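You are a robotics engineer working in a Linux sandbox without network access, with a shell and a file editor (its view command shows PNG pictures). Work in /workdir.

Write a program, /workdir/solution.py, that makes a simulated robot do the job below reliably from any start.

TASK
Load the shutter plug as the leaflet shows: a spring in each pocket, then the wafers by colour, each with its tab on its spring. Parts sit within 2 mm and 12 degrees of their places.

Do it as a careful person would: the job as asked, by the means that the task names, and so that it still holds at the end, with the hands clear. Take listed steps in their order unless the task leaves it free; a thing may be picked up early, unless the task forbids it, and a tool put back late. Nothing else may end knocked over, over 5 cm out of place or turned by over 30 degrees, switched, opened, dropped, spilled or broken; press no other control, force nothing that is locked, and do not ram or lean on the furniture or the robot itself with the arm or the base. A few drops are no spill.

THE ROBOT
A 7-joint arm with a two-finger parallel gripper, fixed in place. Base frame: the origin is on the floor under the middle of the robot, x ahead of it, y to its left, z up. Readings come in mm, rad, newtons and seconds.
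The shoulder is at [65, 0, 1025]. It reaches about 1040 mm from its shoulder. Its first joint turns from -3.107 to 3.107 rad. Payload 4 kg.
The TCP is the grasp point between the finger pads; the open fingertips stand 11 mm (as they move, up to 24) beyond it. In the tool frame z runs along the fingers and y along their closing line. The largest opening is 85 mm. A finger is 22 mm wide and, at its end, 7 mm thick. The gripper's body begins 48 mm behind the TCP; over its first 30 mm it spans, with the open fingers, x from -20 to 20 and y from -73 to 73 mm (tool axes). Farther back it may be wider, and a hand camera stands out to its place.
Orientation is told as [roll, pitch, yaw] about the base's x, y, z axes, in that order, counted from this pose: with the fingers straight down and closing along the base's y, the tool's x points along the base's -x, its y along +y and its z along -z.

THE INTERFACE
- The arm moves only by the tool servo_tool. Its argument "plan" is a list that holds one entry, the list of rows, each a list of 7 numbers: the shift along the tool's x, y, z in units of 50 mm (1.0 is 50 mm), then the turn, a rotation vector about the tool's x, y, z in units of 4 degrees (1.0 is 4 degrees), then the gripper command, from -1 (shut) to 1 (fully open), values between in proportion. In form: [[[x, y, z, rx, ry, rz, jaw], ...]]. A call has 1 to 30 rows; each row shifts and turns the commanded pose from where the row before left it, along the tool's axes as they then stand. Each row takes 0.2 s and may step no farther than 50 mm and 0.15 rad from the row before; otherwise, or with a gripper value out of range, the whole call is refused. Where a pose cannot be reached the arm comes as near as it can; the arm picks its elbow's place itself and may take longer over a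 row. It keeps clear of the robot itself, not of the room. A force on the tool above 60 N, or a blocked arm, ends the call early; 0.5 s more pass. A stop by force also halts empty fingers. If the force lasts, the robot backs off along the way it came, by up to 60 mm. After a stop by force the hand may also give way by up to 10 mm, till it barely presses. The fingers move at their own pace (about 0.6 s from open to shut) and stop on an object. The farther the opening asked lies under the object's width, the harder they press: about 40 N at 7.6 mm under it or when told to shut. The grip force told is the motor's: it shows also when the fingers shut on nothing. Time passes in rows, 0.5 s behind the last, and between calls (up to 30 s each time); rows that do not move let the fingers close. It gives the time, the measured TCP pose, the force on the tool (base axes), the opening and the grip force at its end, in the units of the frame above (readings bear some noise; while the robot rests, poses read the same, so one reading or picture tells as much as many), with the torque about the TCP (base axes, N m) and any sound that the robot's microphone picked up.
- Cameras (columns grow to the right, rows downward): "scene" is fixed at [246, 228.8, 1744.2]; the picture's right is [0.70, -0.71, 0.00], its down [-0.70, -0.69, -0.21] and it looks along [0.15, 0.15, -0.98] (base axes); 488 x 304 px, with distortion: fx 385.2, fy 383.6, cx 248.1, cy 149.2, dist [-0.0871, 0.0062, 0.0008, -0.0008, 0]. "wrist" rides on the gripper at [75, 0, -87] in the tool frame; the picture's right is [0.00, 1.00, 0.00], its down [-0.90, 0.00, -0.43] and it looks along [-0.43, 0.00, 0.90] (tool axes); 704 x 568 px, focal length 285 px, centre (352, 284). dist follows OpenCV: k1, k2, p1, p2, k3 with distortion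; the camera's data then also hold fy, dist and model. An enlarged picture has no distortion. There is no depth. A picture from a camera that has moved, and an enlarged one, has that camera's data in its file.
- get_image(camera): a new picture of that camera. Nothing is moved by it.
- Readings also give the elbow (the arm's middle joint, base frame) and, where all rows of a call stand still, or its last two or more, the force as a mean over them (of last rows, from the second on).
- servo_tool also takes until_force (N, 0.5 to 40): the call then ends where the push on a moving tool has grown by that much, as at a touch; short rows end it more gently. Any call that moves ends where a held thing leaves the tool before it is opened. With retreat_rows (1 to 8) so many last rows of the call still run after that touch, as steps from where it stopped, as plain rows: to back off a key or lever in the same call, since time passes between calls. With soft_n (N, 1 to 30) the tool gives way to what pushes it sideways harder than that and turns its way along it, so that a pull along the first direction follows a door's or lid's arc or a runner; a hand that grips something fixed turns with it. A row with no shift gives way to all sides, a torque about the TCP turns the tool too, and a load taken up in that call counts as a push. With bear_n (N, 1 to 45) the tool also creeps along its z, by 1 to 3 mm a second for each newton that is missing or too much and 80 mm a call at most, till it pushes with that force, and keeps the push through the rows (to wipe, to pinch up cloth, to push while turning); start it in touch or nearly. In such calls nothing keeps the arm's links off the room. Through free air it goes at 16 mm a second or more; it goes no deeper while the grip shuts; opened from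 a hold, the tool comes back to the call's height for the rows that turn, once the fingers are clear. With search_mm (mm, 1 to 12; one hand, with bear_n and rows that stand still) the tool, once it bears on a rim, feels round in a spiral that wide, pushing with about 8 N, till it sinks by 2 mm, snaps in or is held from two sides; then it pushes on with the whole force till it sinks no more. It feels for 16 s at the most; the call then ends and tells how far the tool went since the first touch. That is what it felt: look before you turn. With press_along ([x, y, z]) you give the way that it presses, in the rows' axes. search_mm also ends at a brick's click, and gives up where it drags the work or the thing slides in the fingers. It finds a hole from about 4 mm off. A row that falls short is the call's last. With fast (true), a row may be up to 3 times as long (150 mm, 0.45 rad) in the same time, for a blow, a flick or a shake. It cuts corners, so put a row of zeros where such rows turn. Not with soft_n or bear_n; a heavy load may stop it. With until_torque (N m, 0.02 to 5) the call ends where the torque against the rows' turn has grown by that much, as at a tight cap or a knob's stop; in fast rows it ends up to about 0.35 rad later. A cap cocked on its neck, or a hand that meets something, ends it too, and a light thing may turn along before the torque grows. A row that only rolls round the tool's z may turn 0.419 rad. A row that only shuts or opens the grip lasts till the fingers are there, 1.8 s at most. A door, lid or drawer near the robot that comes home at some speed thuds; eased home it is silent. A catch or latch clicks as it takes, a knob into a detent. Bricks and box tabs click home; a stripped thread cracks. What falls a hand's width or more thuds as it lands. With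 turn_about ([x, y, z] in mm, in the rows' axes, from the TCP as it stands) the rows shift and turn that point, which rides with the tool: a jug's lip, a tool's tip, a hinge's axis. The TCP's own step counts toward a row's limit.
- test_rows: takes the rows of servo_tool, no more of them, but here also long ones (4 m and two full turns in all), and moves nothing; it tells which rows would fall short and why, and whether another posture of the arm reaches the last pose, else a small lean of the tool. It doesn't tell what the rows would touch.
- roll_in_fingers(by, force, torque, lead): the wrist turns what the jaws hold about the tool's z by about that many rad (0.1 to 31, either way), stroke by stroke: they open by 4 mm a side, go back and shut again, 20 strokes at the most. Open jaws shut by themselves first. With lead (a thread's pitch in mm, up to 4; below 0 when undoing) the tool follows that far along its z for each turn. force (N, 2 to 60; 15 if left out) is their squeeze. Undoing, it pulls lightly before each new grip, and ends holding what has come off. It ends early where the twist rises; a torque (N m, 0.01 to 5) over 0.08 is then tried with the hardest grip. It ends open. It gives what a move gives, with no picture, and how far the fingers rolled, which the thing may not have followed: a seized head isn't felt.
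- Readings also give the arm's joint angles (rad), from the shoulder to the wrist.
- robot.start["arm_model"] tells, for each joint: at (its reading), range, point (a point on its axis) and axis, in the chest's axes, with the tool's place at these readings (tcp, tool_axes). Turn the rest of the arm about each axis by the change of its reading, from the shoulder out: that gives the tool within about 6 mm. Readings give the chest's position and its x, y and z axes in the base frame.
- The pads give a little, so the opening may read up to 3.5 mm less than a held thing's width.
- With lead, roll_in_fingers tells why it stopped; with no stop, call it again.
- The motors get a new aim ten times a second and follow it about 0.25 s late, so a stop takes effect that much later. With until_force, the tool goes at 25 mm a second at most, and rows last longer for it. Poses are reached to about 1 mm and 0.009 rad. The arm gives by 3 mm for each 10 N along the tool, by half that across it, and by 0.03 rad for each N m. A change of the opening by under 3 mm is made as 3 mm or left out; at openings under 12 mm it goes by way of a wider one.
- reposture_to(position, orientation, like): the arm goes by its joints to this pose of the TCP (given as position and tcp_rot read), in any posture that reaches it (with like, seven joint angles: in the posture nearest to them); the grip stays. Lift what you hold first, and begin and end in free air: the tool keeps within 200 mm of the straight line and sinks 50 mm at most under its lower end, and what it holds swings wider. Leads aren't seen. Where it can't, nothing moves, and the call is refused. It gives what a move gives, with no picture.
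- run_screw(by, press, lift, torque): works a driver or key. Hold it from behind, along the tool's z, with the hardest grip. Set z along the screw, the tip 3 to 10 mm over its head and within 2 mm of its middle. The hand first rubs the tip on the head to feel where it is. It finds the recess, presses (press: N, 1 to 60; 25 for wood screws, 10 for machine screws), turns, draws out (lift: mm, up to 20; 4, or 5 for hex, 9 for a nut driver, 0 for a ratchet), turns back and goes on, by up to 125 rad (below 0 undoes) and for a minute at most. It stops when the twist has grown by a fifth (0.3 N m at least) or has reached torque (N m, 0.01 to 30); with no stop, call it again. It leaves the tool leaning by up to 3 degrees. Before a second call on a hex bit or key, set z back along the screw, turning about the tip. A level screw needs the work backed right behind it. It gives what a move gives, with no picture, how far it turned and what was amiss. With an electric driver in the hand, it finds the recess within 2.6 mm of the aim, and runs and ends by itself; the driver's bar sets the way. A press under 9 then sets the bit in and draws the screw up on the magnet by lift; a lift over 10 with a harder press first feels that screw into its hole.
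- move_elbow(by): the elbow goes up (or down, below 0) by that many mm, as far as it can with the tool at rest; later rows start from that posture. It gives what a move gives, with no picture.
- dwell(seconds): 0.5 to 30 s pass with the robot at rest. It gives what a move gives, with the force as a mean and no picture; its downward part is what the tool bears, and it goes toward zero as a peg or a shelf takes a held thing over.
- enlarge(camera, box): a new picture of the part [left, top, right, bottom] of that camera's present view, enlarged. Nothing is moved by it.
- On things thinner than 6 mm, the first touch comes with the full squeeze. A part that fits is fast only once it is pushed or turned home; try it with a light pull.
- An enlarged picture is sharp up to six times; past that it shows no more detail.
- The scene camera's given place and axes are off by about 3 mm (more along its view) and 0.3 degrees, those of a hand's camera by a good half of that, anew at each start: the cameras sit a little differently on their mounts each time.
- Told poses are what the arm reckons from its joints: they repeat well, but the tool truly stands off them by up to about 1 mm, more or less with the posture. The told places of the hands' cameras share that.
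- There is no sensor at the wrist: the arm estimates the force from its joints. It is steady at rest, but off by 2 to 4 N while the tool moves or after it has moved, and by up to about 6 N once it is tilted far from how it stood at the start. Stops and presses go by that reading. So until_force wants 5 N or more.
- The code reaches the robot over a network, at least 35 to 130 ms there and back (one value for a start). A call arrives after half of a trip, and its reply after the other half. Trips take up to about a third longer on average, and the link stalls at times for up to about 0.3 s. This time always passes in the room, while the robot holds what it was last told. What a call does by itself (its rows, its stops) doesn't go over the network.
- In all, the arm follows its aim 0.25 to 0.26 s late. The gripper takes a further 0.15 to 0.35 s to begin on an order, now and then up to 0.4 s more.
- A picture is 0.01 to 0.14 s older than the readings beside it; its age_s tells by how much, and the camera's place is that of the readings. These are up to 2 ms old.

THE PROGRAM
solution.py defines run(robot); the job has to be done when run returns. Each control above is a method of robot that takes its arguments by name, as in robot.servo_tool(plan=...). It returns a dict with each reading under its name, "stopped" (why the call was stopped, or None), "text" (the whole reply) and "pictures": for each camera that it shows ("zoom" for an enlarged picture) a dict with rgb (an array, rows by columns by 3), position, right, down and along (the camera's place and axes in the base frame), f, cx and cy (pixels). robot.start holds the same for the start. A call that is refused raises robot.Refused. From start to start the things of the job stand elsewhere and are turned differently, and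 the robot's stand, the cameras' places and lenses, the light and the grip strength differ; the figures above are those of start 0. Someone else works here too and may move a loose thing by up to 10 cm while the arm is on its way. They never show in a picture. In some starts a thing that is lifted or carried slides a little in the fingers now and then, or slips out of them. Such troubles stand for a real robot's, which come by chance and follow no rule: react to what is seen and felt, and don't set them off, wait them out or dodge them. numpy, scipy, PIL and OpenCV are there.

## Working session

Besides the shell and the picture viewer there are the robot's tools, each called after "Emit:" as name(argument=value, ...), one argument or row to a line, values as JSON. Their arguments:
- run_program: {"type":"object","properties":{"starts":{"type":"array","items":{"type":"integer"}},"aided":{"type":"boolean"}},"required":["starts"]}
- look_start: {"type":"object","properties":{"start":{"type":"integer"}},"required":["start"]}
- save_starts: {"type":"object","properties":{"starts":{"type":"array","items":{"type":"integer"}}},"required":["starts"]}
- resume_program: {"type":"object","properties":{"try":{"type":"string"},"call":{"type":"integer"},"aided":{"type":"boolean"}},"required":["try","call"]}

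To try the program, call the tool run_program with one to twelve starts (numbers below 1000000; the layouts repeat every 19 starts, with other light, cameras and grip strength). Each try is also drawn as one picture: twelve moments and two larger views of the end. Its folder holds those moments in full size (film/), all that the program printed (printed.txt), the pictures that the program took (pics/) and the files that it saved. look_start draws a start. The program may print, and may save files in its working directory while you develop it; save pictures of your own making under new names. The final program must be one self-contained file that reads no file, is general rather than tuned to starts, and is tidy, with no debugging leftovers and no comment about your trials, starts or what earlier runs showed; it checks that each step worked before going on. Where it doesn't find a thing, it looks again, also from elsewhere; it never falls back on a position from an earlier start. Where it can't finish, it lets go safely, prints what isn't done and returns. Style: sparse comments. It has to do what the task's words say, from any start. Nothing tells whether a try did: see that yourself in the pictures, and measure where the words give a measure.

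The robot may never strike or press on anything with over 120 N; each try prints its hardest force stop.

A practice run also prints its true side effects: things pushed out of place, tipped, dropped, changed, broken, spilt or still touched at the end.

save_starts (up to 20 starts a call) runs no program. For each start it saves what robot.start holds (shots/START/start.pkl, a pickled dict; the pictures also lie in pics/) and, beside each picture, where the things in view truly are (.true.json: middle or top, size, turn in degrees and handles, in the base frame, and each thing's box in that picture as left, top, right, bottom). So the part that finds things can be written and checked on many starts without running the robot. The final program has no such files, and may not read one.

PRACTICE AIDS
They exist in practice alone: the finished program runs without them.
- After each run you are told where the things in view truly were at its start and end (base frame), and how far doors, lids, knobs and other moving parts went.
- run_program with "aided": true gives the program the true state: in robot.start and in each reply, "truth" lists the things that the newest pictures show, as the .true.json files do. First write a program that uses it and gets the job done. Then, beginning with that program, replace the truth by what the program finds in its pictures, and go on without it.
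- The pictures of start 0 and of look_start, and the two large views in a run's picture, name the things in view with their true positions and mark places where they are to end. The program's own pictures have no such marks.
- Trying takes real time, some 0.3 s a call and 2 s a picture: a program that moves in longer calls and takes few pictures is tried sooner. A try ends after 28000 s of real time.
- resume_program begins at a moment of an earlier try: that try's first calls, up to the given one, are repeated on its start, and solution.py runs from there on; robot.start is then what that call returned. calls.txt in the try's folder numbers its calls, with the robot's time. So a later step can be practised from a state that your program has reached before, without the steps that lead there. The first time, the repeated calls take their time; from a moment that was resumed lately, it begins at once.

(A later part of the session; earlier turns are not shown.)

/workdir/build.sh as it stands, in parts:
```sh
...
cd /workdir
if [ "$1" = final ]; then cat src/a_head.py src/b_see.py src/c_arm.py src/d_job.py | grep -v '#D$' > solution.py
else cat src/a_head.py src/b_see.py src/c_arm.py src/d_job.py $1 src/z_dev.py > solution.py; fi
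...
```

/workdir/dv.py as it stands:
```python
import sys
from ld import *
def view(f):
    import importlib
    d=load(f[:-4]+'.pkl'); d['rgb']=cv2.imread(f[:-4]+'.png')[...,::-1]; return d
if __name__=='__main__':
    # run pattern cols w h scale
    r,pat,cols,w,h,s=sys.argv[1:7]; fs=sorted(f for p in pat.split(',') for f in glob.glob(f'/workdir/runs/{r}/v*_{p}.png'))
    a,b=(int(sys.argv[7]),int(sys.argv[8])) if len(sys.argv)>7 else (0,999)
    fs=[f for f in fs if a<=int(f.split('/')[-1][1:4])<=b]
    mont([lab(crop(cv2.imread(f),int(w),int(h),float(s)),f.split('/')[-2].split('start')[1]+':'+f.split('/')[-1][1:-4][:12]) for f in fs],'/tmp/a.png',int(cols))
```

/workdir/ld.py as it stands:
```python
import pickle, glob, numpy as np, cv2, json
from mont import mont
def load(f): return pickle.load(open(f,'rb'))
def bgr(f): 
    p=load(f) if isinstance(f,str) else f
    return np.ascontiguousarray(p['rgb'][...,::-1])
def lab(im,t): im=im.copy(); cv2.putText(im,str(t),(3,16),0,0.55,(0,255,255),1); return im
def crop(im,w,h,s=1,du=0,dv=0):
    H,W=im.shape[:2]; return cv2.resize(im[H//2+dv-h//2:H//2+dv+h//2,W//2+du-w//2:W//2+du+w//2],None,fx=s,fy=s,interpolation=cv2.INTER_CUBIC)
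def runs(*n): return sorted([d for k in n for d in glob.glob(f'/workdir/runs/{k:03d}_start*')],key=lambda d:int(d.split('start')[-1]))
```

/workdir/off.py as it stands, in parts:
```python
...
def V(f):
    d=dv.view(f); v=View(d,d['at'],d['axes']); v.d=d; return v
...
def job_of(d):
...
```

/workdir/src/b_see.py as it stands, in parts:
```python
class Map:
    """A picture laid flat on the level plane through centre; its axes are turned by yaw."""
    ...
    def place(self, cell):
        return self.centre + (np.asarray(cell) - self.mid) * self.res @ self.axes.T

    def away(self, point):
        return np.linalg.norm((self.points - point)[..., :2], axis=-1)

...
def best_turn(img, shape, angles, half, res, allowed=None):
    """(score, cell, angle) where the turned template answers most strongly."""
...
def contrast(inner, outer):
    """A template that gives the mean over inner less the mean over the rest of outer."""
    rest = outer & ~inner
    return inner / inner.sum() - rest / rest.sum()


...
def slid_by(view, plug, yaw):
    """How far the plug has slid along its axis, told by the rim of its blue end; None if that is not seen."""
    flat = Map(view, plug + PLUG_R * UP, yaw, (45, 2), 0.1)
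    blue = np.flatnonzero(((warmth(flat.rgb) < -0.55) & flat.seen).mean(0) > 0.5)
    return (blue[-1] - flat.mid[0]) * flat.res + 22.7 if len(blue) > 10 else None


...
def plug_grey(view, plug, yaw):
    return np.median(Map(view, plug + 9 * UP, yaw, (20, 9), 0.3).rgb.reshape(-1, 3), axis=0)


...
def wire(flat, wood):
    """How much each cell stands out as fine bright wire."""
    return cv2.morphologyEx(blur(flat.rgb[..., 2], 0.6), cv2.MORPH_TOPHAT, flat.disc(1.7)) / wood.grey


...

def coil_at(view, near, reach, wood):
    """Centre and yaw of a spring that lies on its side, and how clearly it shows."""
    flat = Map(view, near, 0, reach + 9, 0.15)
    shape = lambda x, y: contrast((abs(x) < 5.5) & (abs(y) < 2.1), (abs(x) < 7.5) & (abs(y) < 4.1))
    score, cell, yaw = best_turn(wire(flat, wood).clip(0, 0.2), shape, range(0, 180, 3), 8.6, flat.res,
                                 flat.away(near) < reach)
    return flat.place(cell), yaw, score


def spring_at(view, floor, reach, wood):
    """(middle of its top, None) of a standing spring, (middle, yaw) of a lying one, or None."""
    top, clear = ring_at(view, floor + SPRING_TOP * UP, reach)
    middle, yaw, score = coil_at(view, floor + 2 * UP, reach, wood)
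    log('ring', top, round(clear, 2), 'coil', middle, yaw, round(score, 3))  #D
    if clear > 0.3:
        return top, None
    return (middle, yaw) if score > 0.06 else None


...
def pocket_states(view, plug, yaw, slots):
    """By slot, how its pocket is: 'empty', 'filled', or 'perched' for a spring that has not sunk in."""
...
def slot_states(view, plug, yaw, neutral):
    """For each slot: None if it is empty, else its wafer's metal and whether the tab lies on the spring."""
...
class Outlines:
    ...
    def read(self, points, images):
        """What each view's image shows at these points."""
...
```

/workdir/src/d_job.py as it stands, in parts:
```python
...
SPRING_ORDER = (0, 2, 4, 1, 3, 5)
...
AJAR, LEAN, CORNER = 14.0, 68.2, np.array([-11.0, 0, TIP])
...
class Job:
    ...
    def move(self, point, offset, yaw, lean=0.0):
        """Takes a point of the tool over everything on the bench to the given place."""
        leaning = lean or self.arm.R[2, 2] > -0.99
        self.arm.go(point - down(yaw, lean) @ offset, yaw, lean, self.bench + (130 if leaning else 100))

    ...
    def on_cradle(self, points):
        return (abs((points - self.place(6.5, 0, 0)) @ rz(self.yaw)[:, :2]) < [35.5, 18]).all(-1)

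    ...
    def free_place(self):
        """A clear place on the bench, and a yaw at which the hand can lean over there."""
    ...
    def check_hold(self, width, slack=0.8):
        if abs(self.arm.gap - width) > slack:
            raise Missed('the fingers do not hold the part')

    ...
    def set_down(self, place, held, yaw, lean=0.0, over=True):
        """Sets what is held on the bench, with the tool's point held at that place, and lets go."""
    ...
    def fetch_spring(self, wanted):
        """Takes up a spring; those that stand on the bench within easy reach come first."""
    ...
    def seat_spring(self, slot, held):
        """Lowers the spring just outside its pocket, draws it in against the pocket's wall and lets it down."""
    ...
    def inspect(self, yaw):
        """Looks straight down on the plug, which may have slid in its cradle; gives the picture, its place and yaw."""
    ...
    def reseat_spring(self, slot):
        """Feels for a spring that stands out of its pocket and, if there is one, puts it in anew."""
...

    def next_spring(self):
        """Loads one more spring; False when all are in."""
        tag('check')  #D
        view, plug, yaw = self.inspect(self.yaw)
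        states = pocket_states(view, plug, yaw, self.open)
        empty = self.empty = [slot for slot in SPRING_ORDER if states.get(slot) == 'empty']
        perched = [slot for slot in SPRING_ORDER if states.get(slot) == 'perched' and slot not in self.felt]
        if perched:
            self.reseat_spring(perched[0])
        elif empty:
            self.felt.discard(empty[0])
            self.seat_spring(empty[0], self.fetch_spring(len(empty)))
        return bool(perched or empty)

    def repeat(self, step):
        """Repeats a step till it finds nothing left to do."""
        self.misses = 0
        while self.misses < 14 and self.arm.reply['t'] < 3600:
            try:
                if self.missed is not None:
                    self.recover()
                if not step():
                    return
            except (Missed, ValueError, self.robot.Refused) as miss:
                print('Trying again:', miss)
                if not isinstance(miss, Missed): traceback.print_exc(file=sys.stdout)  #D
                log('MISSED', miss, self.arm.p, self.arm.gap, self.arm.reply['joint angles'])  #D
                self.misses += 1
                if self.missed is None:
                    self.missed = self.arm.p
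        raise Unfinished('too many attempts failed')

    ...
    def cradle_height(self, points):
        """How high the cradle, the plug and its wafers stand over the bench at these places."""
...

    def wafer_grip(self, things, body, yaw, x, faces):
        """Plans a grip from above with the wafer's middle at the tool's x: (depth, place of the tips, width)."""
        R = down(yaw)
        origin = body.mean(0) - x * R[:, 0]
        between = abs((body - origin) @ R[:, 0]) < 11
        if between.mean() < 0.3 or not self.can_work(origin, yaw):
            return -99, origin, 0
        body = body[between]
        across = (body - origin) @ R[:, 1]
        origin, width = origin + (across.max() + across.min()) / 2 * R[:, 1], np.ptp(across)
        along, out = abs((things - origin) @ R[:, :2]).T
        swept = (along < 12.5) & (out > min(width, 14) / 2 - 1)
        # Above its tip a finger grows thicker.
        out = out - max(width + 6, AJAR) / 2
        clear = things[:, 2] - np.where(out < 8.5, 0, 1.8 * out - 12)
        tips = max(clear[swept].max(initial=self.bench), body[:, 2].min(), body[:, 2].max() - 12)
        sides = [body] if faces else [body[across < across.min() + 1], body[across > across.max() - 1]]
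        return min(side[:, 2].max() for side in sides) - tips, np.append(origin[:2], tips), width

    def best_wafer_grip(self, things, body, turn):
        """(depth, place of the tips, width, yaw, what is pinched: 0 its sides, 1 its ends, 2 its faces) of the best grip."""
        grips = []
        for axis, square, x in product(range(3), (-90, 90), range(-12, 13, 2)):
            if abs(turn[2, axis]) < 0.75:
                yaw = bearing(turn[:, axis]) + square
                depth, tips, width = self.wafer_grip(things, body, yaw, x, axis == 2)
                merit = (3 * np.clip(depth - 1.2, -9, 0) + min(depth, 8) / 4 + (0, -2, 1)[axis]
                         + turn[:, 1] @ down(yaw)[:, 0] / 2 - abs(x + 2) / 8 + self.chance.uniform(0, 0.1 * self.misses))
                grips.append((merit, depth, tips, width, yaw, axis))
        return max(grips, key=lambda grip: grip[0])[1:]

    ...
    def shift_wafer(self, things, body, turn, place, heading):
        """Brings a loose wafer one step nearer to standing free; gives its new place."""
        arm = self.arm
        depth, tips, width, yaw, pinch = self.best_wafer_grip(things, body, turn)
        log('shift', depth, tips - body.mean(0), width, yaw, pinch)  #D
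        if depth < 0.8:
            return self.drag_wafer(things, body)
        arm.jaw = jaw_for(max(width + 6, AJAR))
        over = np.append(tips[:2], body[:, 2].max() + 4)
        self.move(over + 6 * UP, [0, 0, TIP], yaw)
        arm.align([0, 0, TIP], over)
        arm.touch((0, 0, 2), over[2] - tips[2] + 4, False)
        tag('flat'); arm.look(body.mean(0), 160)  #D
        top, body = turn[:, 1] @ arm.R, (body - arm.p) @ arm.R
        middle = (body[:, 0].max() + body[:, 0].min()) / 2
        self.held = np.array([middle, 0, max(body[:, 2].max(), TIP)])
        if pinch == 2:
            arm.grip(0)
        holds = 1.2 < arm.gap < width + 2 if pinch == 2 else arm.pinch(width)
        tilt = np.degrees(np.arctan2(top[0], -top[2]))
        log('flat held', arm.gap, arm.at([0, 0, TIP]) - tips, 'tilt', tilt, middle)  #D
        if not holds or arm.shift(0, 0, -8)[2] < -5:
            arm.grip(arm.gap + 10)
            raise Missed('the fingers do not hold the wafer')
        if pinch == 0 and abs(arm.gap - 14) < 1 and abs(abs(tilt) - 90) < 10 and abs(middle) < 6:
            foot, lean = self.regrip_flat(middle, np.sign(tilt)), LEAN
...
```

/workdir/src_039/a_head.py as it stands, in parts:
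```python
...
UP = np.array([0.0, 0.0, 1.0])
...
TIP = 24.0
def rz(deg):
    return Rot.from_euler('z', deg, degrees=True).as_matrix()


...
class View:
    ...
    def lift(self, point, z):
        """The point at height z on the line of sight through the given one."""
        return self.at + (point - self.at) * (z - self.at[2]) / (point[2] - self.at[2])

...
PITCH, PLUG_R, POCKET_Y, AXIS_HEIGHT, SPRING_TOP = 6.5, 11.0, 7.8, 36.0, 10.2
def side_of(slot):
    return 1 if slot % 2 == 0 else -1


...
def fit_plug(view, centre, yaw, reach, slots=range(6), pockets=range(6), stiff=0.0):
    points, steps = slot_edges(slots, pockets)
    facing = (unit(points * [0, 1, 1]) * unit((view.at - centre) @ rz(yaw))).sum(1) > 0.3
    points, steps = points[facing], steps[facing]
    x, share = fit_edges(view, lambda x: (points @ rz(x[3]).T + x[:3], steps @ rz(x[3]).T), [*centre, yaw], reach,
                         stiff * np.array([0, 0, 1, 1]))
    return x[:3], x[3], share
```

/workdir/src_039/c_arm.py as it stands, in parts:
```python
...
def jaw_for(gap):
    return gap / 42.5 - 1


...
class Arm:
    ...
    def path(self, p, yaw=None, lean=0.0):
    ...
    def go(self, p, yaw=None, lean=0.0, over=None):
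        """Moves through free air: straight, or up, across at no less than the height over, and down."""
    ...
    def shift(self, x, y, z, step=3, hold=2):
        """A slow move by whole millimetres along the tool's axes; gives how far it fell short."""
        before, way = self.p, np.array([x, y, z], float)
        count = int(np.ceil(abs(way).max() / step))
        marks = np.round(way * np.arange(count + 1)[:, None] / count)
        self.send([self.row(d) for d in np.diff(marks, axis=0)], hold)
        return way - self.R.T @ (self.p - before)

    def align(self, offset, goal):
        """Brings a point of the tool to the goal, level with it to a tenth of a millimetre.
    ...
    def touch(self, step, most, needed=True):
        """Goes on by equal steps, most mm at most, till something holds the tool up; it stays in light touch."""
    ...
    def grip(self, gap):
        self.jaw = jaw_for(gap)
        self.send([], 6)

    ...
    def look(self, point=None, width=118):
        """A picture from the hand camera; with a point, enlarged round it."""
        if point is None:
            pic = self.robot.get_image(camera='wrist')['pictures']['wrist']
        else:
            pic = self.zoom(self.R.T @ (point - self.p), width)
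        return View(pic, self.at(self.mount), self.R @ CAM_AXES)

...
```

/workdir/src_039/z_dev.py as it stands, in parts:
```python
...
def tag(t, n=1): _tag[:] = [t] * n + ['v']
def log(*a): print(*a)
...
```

```bash
cd /workdir && cp -r src src_040 && python3 - <<'E'
import re
p='src/b_see.py'; s=open(p).read()
old=s[s.index('def coil_at('):s.index('def spring_at(')]
new='''def coil_at(view, near, reach, wood, ignore=()):
    """Centre and yaw of a spring that lies on its side, and how clearly it shows."""
    flat = Map(view, near, 0, reach + 9, 0.15)
    fine = wire(flat, wood).clip(0, 0.2)
    for point in ignore:
        fine[flat.away(view.lift(point, near[2])) < 2.8] = 0
    shape = lambda x, y: contrast((abs(x) < 5.5) & (abs(y) < 2.1), (abs(x) < 7.5) & (abs(y) < 4.1))
    score, cell, yaw = best_turn(fine, shape, range(0, 180, 3), 8.6, flat.res, flat.away(near) < reach)
    return flat.place(cell), yaw, score


'''
s=s.replace(old,new); open(p,'w').write(s)
E
cat > t_stray.py <<'E'
import sys; sys.path.insert(0,'/workdir')
from off import *
for d in ['runs/040_start117','runs/039_start114','runs/040_start118','runs/040_start116','runs/040_start112']:
    j=job_of(d)
    sc=[]
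    fs=sorted(glob.glob(d+'/*_check.png'))[-3:]+sorted(glob.glob(d+'/*_slots.png'))[1:12:2]
    for f in fs:
        v=V(f)
        slid=slid_by(v,j.plug,j.yaw) or 0
        plug,turn,share=max((fit_plug(v,j.place(slid,y,0),j.yaw,0,range(6),stiff=20.0) for y in np.arange(-1.8,1.9,.6)),key=lambda f:f[2])
        ss=slot_states(v,plug,turn,plug_grey(v,plug,turn)) if 'slots' in f else [None]*6
        op=[k for k in range(6) if ss[k] is None]
        st=pocket_states(v,plug,turn,op)
        ign=[plug+rz(turn)@[(k-2.5)*PITCH,side_of(k)*POCKET_Y,7.5] for k in range(6) if st.get(k,'filled')=='filled']
        ign+=[plug+rz(turn)@[(k-2.5)*PITCH,y,12] for k in range(6) if k not in op for y in (-4,0,4)]
        m,yaw,s=coil_at(v,j.place(3,0,4),32,j.wood,ign)
        print(f,(m-j.plug)@rz(j.yaw),yaw,round(s,3),flush=True)
E
time python3 t_stray.py
```

```text
runs/040_start117/v020_check.png [12.33  0.    4.  ] 45 0.031
runs/040_start117/v025_check.png [11.59  0.32  4.  ] 45 0.033
runs/040_start117/v028_check.png [ 14.35 -13.26   4.  ] 39 0.099
runs/039_start114/v019_check.png [-14.29  -0.49   4.  ] 45 0.034
runs/039_start114/v023_check.png [12.55  0.19  4.  ] 45 0.031
runs/039_start114/v026_check.png [12.76 -0.45  4.  ] 45 0.032
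runs/039_start114/v040_slots.png [12.76  0.83  4.  ] 45 0.051
runs/039_start114/v066_slots.png [-10.08 -12.8    4.  ] 45 0.103
runs/039_start114/v096_slots.png [ -9.98 -16.73   4.  ] 45 0.086
runs/039_start114/v112_slots.png [ -9.87 -16.62   4.  ] 45 0.086
runs/039_start114/v134_slots.png [-10.3  -16.62   4.  ] 45 0.081
runs/039_start114/v177_slots.png [-10.09 -16.62   4.  ] 45 0.083
runs/040_start118/v021_check.png [ 0.87 -6.57  4.  ] 72 0.026
runs/040_start118/v025_check.png [12.87  0.72  4.  ] 45 0.029
runs/040_start118/v028_check.png [13.08 -0.55  4.  ] 45 0.026
runs/040_start118/v042_slots.png [-0.5   0.32  4.  ] 45 0.042
runs/040_start118/v054_slots.png [13.18  0.19  4.  ] 48 0.04
runs/040_start118/v067_slots.png [14.56 -0.13  4.  ] 45 0.026
runs/040_start116/v021_check.png [14.03  0.44  4.  ] 45 0.027
runs/040_start116/v025_check.png [13.61  0.44  4.  ] 45 0.032
runs/040_start116/v028_check.png [13.71 -0.09  4.  ] 45 0.031
runs/040_start116/v043_slots.png [0.24 0.85 4.  ] 45 0.047
runs/040_start116/v060_slots.png [13.29  0.33  4.  ] 45 0.053
runs/040_start116/v071_slots.png [13.18  0.22  4.  ] 45 0.049
runs/040_start116/v087_slots.png [13.39 -0.41  4.  ] 48 0.046
runs/040_start116/v120_slots.png [14.03 -0.62  4.  ] 45 0.03
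runs/040_start112/v019_check.png [ 0.06 -5.53  4.  ] 72 0.026
runs/040_start112/v023_check.png [12.86  1.01  4.  ] 45 0.03
runs/040_start112/v028_check.png [12.12  1.11  4.  ] 45 0.031
runs/040_start112/v042_slots.png [-0.93  1.15  4.  ] 45 0.05
runs/040_start112/v054_slots.png [12.33  0.26  4.  ] 48 0.044
runs/040_start112/v067_slots.png [14.56  0.38  4.  ] 45 0.024
real	1m3.643s
user	1m1.772s
sys	0m0.445s
```

```bash
cd /workdir && python3 - <<'E'
p='src/d_job.py'; s=open(p).read()
old=s[s.index('    def next_spring(self):'):s.index('    def repeat(self, step):')]
new='''    def clear_spring(self, view, ignore):
        """Takes away a spring that lies on the plug or its cradle; False if there is none."""
        arm = self.arm
        middle, yaw, score = coil_at(view, self.place(3, 0, 4), 36, self.wood, ignore)
        log('stray', (middle - self.plug) @ rz(self.yaw), yaw, score)  #D
        if score < 0.06 or not self.on_cradle(middle):
            return False
        line = np.linspace(-5.5, 5.5, 12)[:, None] * rz(yaw)[:, 0]
        floors = self.cradle_height(middle + line)
        line += view.lift(middle, self.bench + np.median(floors) + 2)
        line[:, 2] += (floors - np.median(floors)).clip(0)
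        body = (line[:, None] + 2 * np.vstack([rz(yaw).T[1:], -rz(yaw).T[1:]])).reshape(-1, 3)
        things = Map(view, middle, 0, 45, 1.0).points.reshape(-1, 3)
        things[:, 2] = self.bench + self.cradle_height(things)
        grips = []
        for turn, x in product(range(0, 360, 90), range(-12, 13)):
            depth, tips, width = self.grip_from_above(things, body, yaw + turn, x, True)
            merit = min(depth, 4) - abs(x) / 8 - width / 5 + self.chance.uniform(0, 0.2 * self.misses)
            grips.append((merit, tips, width, yaw + turn))
        _, tips, width, yaw = max(grips, key=lambda grip: grip[0])
        log('stray grip', _, (tips - self.plug) @ rz(self.yaw), width, yaw)  #D
        place, heading = self.free_place()
        self.reach_round(body, tips, width, yaw)
        arm.grip(max(width - 5, 0))
        log('stray held', arm.gap)  #D
        self.check_hold(width, 1.8)
        arm.shift(0, 0, -15, 3, 0)
        self.set_down(place, self.held, heading)
        self.spots.insert(0, place)
        return True

    def next_spring(self):
        """Loads one more spring; False when all are in."""
        tag('check')  #D
        view, plug, yaw = self.inspect(self.yaw)
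        states = pocket_states(view, plug, yaw, self.open)
        empty = self.empty = [slot for slot in SPRING_ORDER if states.get(slot) == 'empty']
        perched = [slot for slot in SPRING_ORDER if states.get(slot) == 'perched' and slot not in self.felt]
        if not perched and not empty:
            return False
        loaded = [(slot, POCKET_Y, 7.5) for slot in range(6) if states.get(slot, 'filled') == 'filled']
        loaded += [(slot, y, 12) for slot in self.seated for y in (-4, 0, 4)]
        if self.clear_spring(view, [plug + rz(yaw) @ [(k - 2.5) * PITCH, side_of(k) * y, z] for k, y, z in loaded]):
            return True
        if perched:
            self.reseat_spring(perched[0])
        else:
            self.felt.discard(empty[0])
            self.seat_spring(empty[0], self.fetch_spring(len(empty)))
        return True

'''
s=s.replace(old,new)
old=s[s.index("        arm.jaw = jaw_for(max(width + 6, AJAR))\n        over ="):s.index("        if pinch == 2:\n            arm.grip(0)")]
new='''        self.reach_round(body, tips, width, yaw)
        top, body, middle = turn[:, 1] @ arm.R, (body - arm.p) @ arm.R, self.held[0]
'''
s=s.replace(old,new)
s=s.replace('''    def best_wafer_grip(self''','''    def reach_round(self, body, tips, width, yaw):
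        """Brings the open fingers down on both sides of a loose part, as far as they can go."""
        arm, over = self.arm, np.append(tips[:2], body[:, 2].max() + 4)
        arm.jaw = jaw_for(max(width + 6, AJAR))
        self.move(over + 6 * UP, [0, 0, TIP], yaw)
        arm.align([0, 0, TIP], over)
        arm.touch((0, 0, 2), over[2] - tips[2] + 4, False)
        tag('flat'); arm.look(body.mean(0), 160)  #D
        x, _, z = ((body - arm.p) @ arm.R).T
        self.held = np.array([(x.max() + x.min()) / 2, 0, max(z.max(), TIP)])

    def best_wafer_grip(self''')
s=s.replace('self.wafer_grip(','self.grip_from_above(').replace('def wafer_grip(','def grip_from_above(').replace("with the wafer's middle at the tool's x: (depth","with the part's middle at the tool's x: (depth")
open(p,'w').write(s)
E
grep -n "wafer_grip\|grip_from_above" src/*.py; ./build.sh; sed -n 100,135p runs/040_start117/log.txt
```

```text
src/d_job.py:413:            depth, tips, width = self.grip_from_above(things, body, yaw + turn, x, True)
src/d_job.py:571:    def grip_from_above(self, things, body, yaw, x, faces):
src/d_job.py:601:    def best_wafer_grip(self, things, body, turn):
src/d_job.py:607:                depth, tips, width = self.grip_from_above(things, body, yaw, x, axis == 2)
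src/d_job.py:675:        depth, tips, width, yaw, pinch = self.best_wafer_grip(things, body, turn)
src/d_job.py:713:                if self.grip_from_above(things, body, bearing(-side_of(slot) * turn[:, 0]), 4, True)[0] > WAFER_GRIP:
1731 solution.py
lower 3 0.3 [531.2 342.7 811.1] [0.7, -2.4, 1.3]
release [ 2.93 -7.    4.9 ] [0.7, -2.4, 1.3]
      [v025_check t=247.8]
slid -0.8000000000000007 [-0.9   0.21 -0.23] 0.9918032786885246
pockets [ 0.25  0.17  0.23  0.27  0.33 -0.84] [0.31 0.3  0.55 0.74 0.68 0.04] [0.32 0.56 0.32 0.47 0.58 3.  ]
      [v026_sight t=251.7]
ring [378.54 398.12 750.71] 0.62 coil [378.45 401.4  742.51] 90 0.034
grip 4 -45.001376434231474 0.0
lower 6 -0.8 [383.9 393.  780.4] [0.4, -1.3, 0.0]
lower 10 -0.3 [384.1 392.7 770.9] [0.2, -1.4, -1.6]
held [ 7.74 -0.   30.4 ] 4.0
      [v027_held t=269.6]
follow [-0.05  0.38 -0.02] 0.9180327868852459
slot 5 0 [16.08 -9.06 13.81]
lower 6 -0.7 [539.3 332.4 814. ] [0.8, -0.4, 0.8]
drawn [16.22 -7.86  6.79]
lower 3 0.6 [541.  333.6 811.7] [-0.3, -3.9, 2.2]
release [16.57 -6.92  4.79] [-0.3, -3.9, 2.2]
      [v028_check t=283.9]
slid 0.09999999999999787 [-0.01 -0.28 -0.34] 0.9726775956284153
pockets [ 0.3   0.13  0.19  0.26  0.23 -0.34] [ 0.39  0.4   0.63  0.86  0.67 -0.12] [0.32 0.48 0.41 0.36 0.61 1.81]
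      [v029_tile t=288.4]
spot [-102.84 -229.57  -28.  ]
      [v030_tile t=290.8]
spot [  15.89 -230.06  -28.  ]
      [v031_tile t=292.7]
spot [ 91.15 -97.84 -28.  ]
spot [118.22 -87.11 -28.  ]
      [v032_sight t=294.7]
ring [520.92 219.87 750.71] 0.01 coil [523.43 221.8  742.51] 63 0.016
      [v033_sight t=296.4]
ring [545.49 206.96 750.71] -0.01 coil [547.91 208.9  742.51] 63 0.015
      [v034_tile t=300.2]
spot [-222.58 -230.07  -28.  ]
      [v035_tile t=303.6]
spot [-14.73   5.37 -28.  ]
```

Emit:
resume_program(
  try="040_start117",
  call=159,
)

```text
start 117: the program ran to its end; ended at 883 s after 390 calls; force stops 0; side effects: none; picture: runs/041_start117/film.png
truly, at the start (base frame, mm): copper wafer middle [599.0, 186.0, 763.0], turned -27.0 degrees; brass wafer middle [499.0, 237.0, 763.0], turned -27.0 degrees; steel wafer middle [549.0, 212.0, 763.0], turned -27.0 degrees; steel wafer middle [524.0, 224.0, 763.0], turned -27.0 degrees; copper wafer middle [574.0, 199.0, 763.0], turned -27.0 degrees; brass wafer middle [474.0, 249.0, 763.0], turned -27.0 degrees; spring holder middle [389.0, 453.0, 750.0], turned -45.0 degrees
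truly, at the end (base frame, mm): wafer spring middle [517.0, 356.0, 778.0], turned -60.0 degrees; copper wafer middle [537.0, 349.0, 778.0], turned -45.0 degrees; wafer spring middle [532.0, 362.0, 778.0], turned -94.0 degrees; brass wafer middle [540.0, 342.0, 778.0], turned 135.0 degrees; wafer spring middle [541.0, 353.0, 778.0], turned 54.0 degrees; steel wafer middle [531.0, 351.0, 778.0], turned 136.0 degrees; wafer spring middle [535.0, 338.0, 778.0], turned 59.0 degrees; steel wafer middle [528.0, 358.0, 779.0], turned -44.0 degrees; wafer spring middle [526.0, 347.0, 778.0], turned -20.0 degrees; copper wafer middle [519.0, 367.0, 778.0], turned -45.0 degrees; wafer spring middle [523.0, 371.0, 778.0], turned -38.0 degrees; brass wafer middle [521.0, 361.0, 778.0], turned 135.0 degrees; shutter plug middle [529.0, 354.0, 776.0], turned -45.0 degrees; wafer holder middle [535.0, 216.0, 749.0], turned -27.0 degrees; leaflet middle [634.0, 573.0, 873.0], turned -52.0 degrees; spring holder middle [389.0, 453.0, 750.0], turned -45.0 degrees
```

```bash
cd /workdir && head -70 runs/041_start117/log.txt | grep -v "^lower"; python3 dv.py 'runs/041_start117' check,flat,down,corner 4 704 568 0.5 0 14
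```

```text
mount [ 75.15   0.61 -84.98] 1.0
      [v001_find_plug t=290.4]
      [v002_find_plug t=290.4]
plug [528.36 354.39 775.07] -44.98202724320316 0.9498525073746312
      [v003_plug t=296.0]
fit (array([528.59, 355.35, 776.55]), -44.97949001031475, 0.8688524590163934)
      [v004_plug t=297.3]
fit (array([528.28, 355.32, 776.56]), -44.999681147924235, 0.8661202185792349)
      [v005_over t=302.1]
front -229.5
      [v006_check t=305.7]
slid -0.10000000000000142 [-0.16 -0.1   0.01] 0.9699453551912568
pockets [ 0.27  0.17  0.27  0.3   0.28 -0.32] [ 0.39  0.51  0.56  0.86  0.68 -0.18] [0.32 0.48 0.33 0.4  0.54 1.75]
stray [ 16.26 -13.26   4.  ] 39 0.09693045914173126
stray grip 1.6999999999999966 [ 15.26 -25.36   0.  ] 4.000000000000017 219
      [v007_over t=312.4]
touch 0.1 [521.4 327.  814.5] [1.1, -0.2, 0.5]
touch 0.3 [521.2 326.9 812.7] [0.6, -0.6, 0.8]
touch 0.3 [521.3 326.9 810.7] [1.7, -1.0, -0.2]
touch 0.2 [521.5 327.  808.6] [1.1, -0.7, -1.2]
touch -0.1 [521.9 327.1 806.3] [1.3, -0.5, -1.4]
touch 0.2 [521.8 327.4 804.6] [0.9, -1.4, -1.2]
touch 0.3 [522.  327.2 802.7] [0.1, -1.5, 0.6]
touch 1.6 [522.1 327.3 802. ] [-0.6, -1.9, 3.0]
      [v008_flat t=334.8]
stray held 4.0
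      [v009_down t=345.0]
touch 0.0 [418.8 317.8 769.9] [0.0, -2.9, -0.7]
touch 0.1 [418.7 318.  768. ] [-0.4, -1.6, -0.7]
touch -0.3 [418.8 317.1 765.6] [-0.4, -1.2, -0.4]
touch 0.1 [419.  317.4 764. ] [0.0, -1.8, 1.0]
touch 2.1 [419.  317.4 764. ] [-0.8, -2.3, 4.5]
set down [ 0.5   0.   -2.02]
      [v010_check t=362.2]
slid 0.09999999999999787 [ 0.08 -0.15 -0.01] 0.9781420765027322
pockets [ 0.23  0.11  0.2   0.25  0.32 -0.82] [0.22 0.37 0.53 0.87 0.65 0.01] [0.32 0.48 0.32 0.49 0.45 3.07]
stray [13.82  0.21  4.  ] 45 0.030020244419574738
      [v011_sight t=367.9]
ring [423.95 313.86 750.76] 0.0 coil [428.97 309.7  742.56] 135 0.11
      [v012_over t=371.0]
free [ -40.  -104.5  -36. ] 135.01041442088052
      [v013_sight t=373.2]
ring [423.69 313.86 750.76] 0.0 coil [428.67 309.7  742.56] 135 0.112
flat grip 4 90 0.0 22.5
touch 0.3 [428.6 309.5 768.2] [1.9, -2.1, 1.0]
touch -0.0 [428.9 309.4 765.9] [2.7, -3.0, 0.4]
touch 0.2 [428.9 309.8 764.1] [2.8, -1.8, 1.6]
touch 2.1 [428.9 309.7 764. ] [1.9, -2.5, 5.3]
      [v014_flat t=389.8]
flat held 11.2 [ 0.18  0.11 -0.46]
      [v015_down t=397.9]
touch 0.0 [426.1 309.2 768.4] [-0.7, -2.3, -0.1]
touch 0.2 [426.5 309.4 766.6] [-1.2, -1.2, -0.1]
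touch -0.1 [426.5 309.2 764.3] [-1.5, -1.0, 0.0]
touch 1.7 [426.8 309.4 764.1] [-1.7, -1.5, 3.4]
set down [ 0.58 -0.29 -0.46]
      [v016_sight t=410.0]
ring [421.63 313.62 750.76] 0.0 coil [426.72 309.4  742.56] 135 0.109
      [v017_corner t=426.3]
touch 0.4 [413.  323.  761.2] [-1.5, 0.8, -1.4]
touch 0.6 [413.1 322.9 759.2] [-1.0, 0.4, -2.1]
touch 2.7 [413.1 323.  759.1] [-1.1, 0.2, 1.3]
corner [-0.29 -0.04  0.62]
      [v018_corner t=431.1]
      [v019_corner t=433.4]
corner held 4.0
      [v020_down t=440.2]
touch -0.9 [435.4 300.4 770.3] [1.7, -2.1, 1.6]
touch -0.1 [434.6 300.9 769.3] [1.7, -1.7, 0.7]Traceback (most recent call last):
  File "/workdir/dv.py", line 11, in <module>
    mont([lab(crop(cv2.imread(f),int(w),int(h),float(s)),f.split('/')[-2].split('start')[1]+':'+f.split('/')[-1][1:-4][:12]) for f in fs],'/tmp/a.png',int(cols))
    ~~~~^^^^^^^^^^^^^^^^^^^^^^^^^^^^^^^^^^^^^^^^^^^^^^^^^^^^^^^^^^^^^^^^^^^^^^^^^^^^^^^^^^^^^^^^^^^^^^^^^^^^^^^^^^^^^^^^^^^^^^^^^^^^^^^^^^^^^^^^^^^^^^^^^^^^^^^^^
  File "/workdir/mont.py", line 6, in mont
    h=max(i.shape[0] for i in ims); w=max(i.shape[1] for i in ims)
ValueError: max() iterable argument is empty
```

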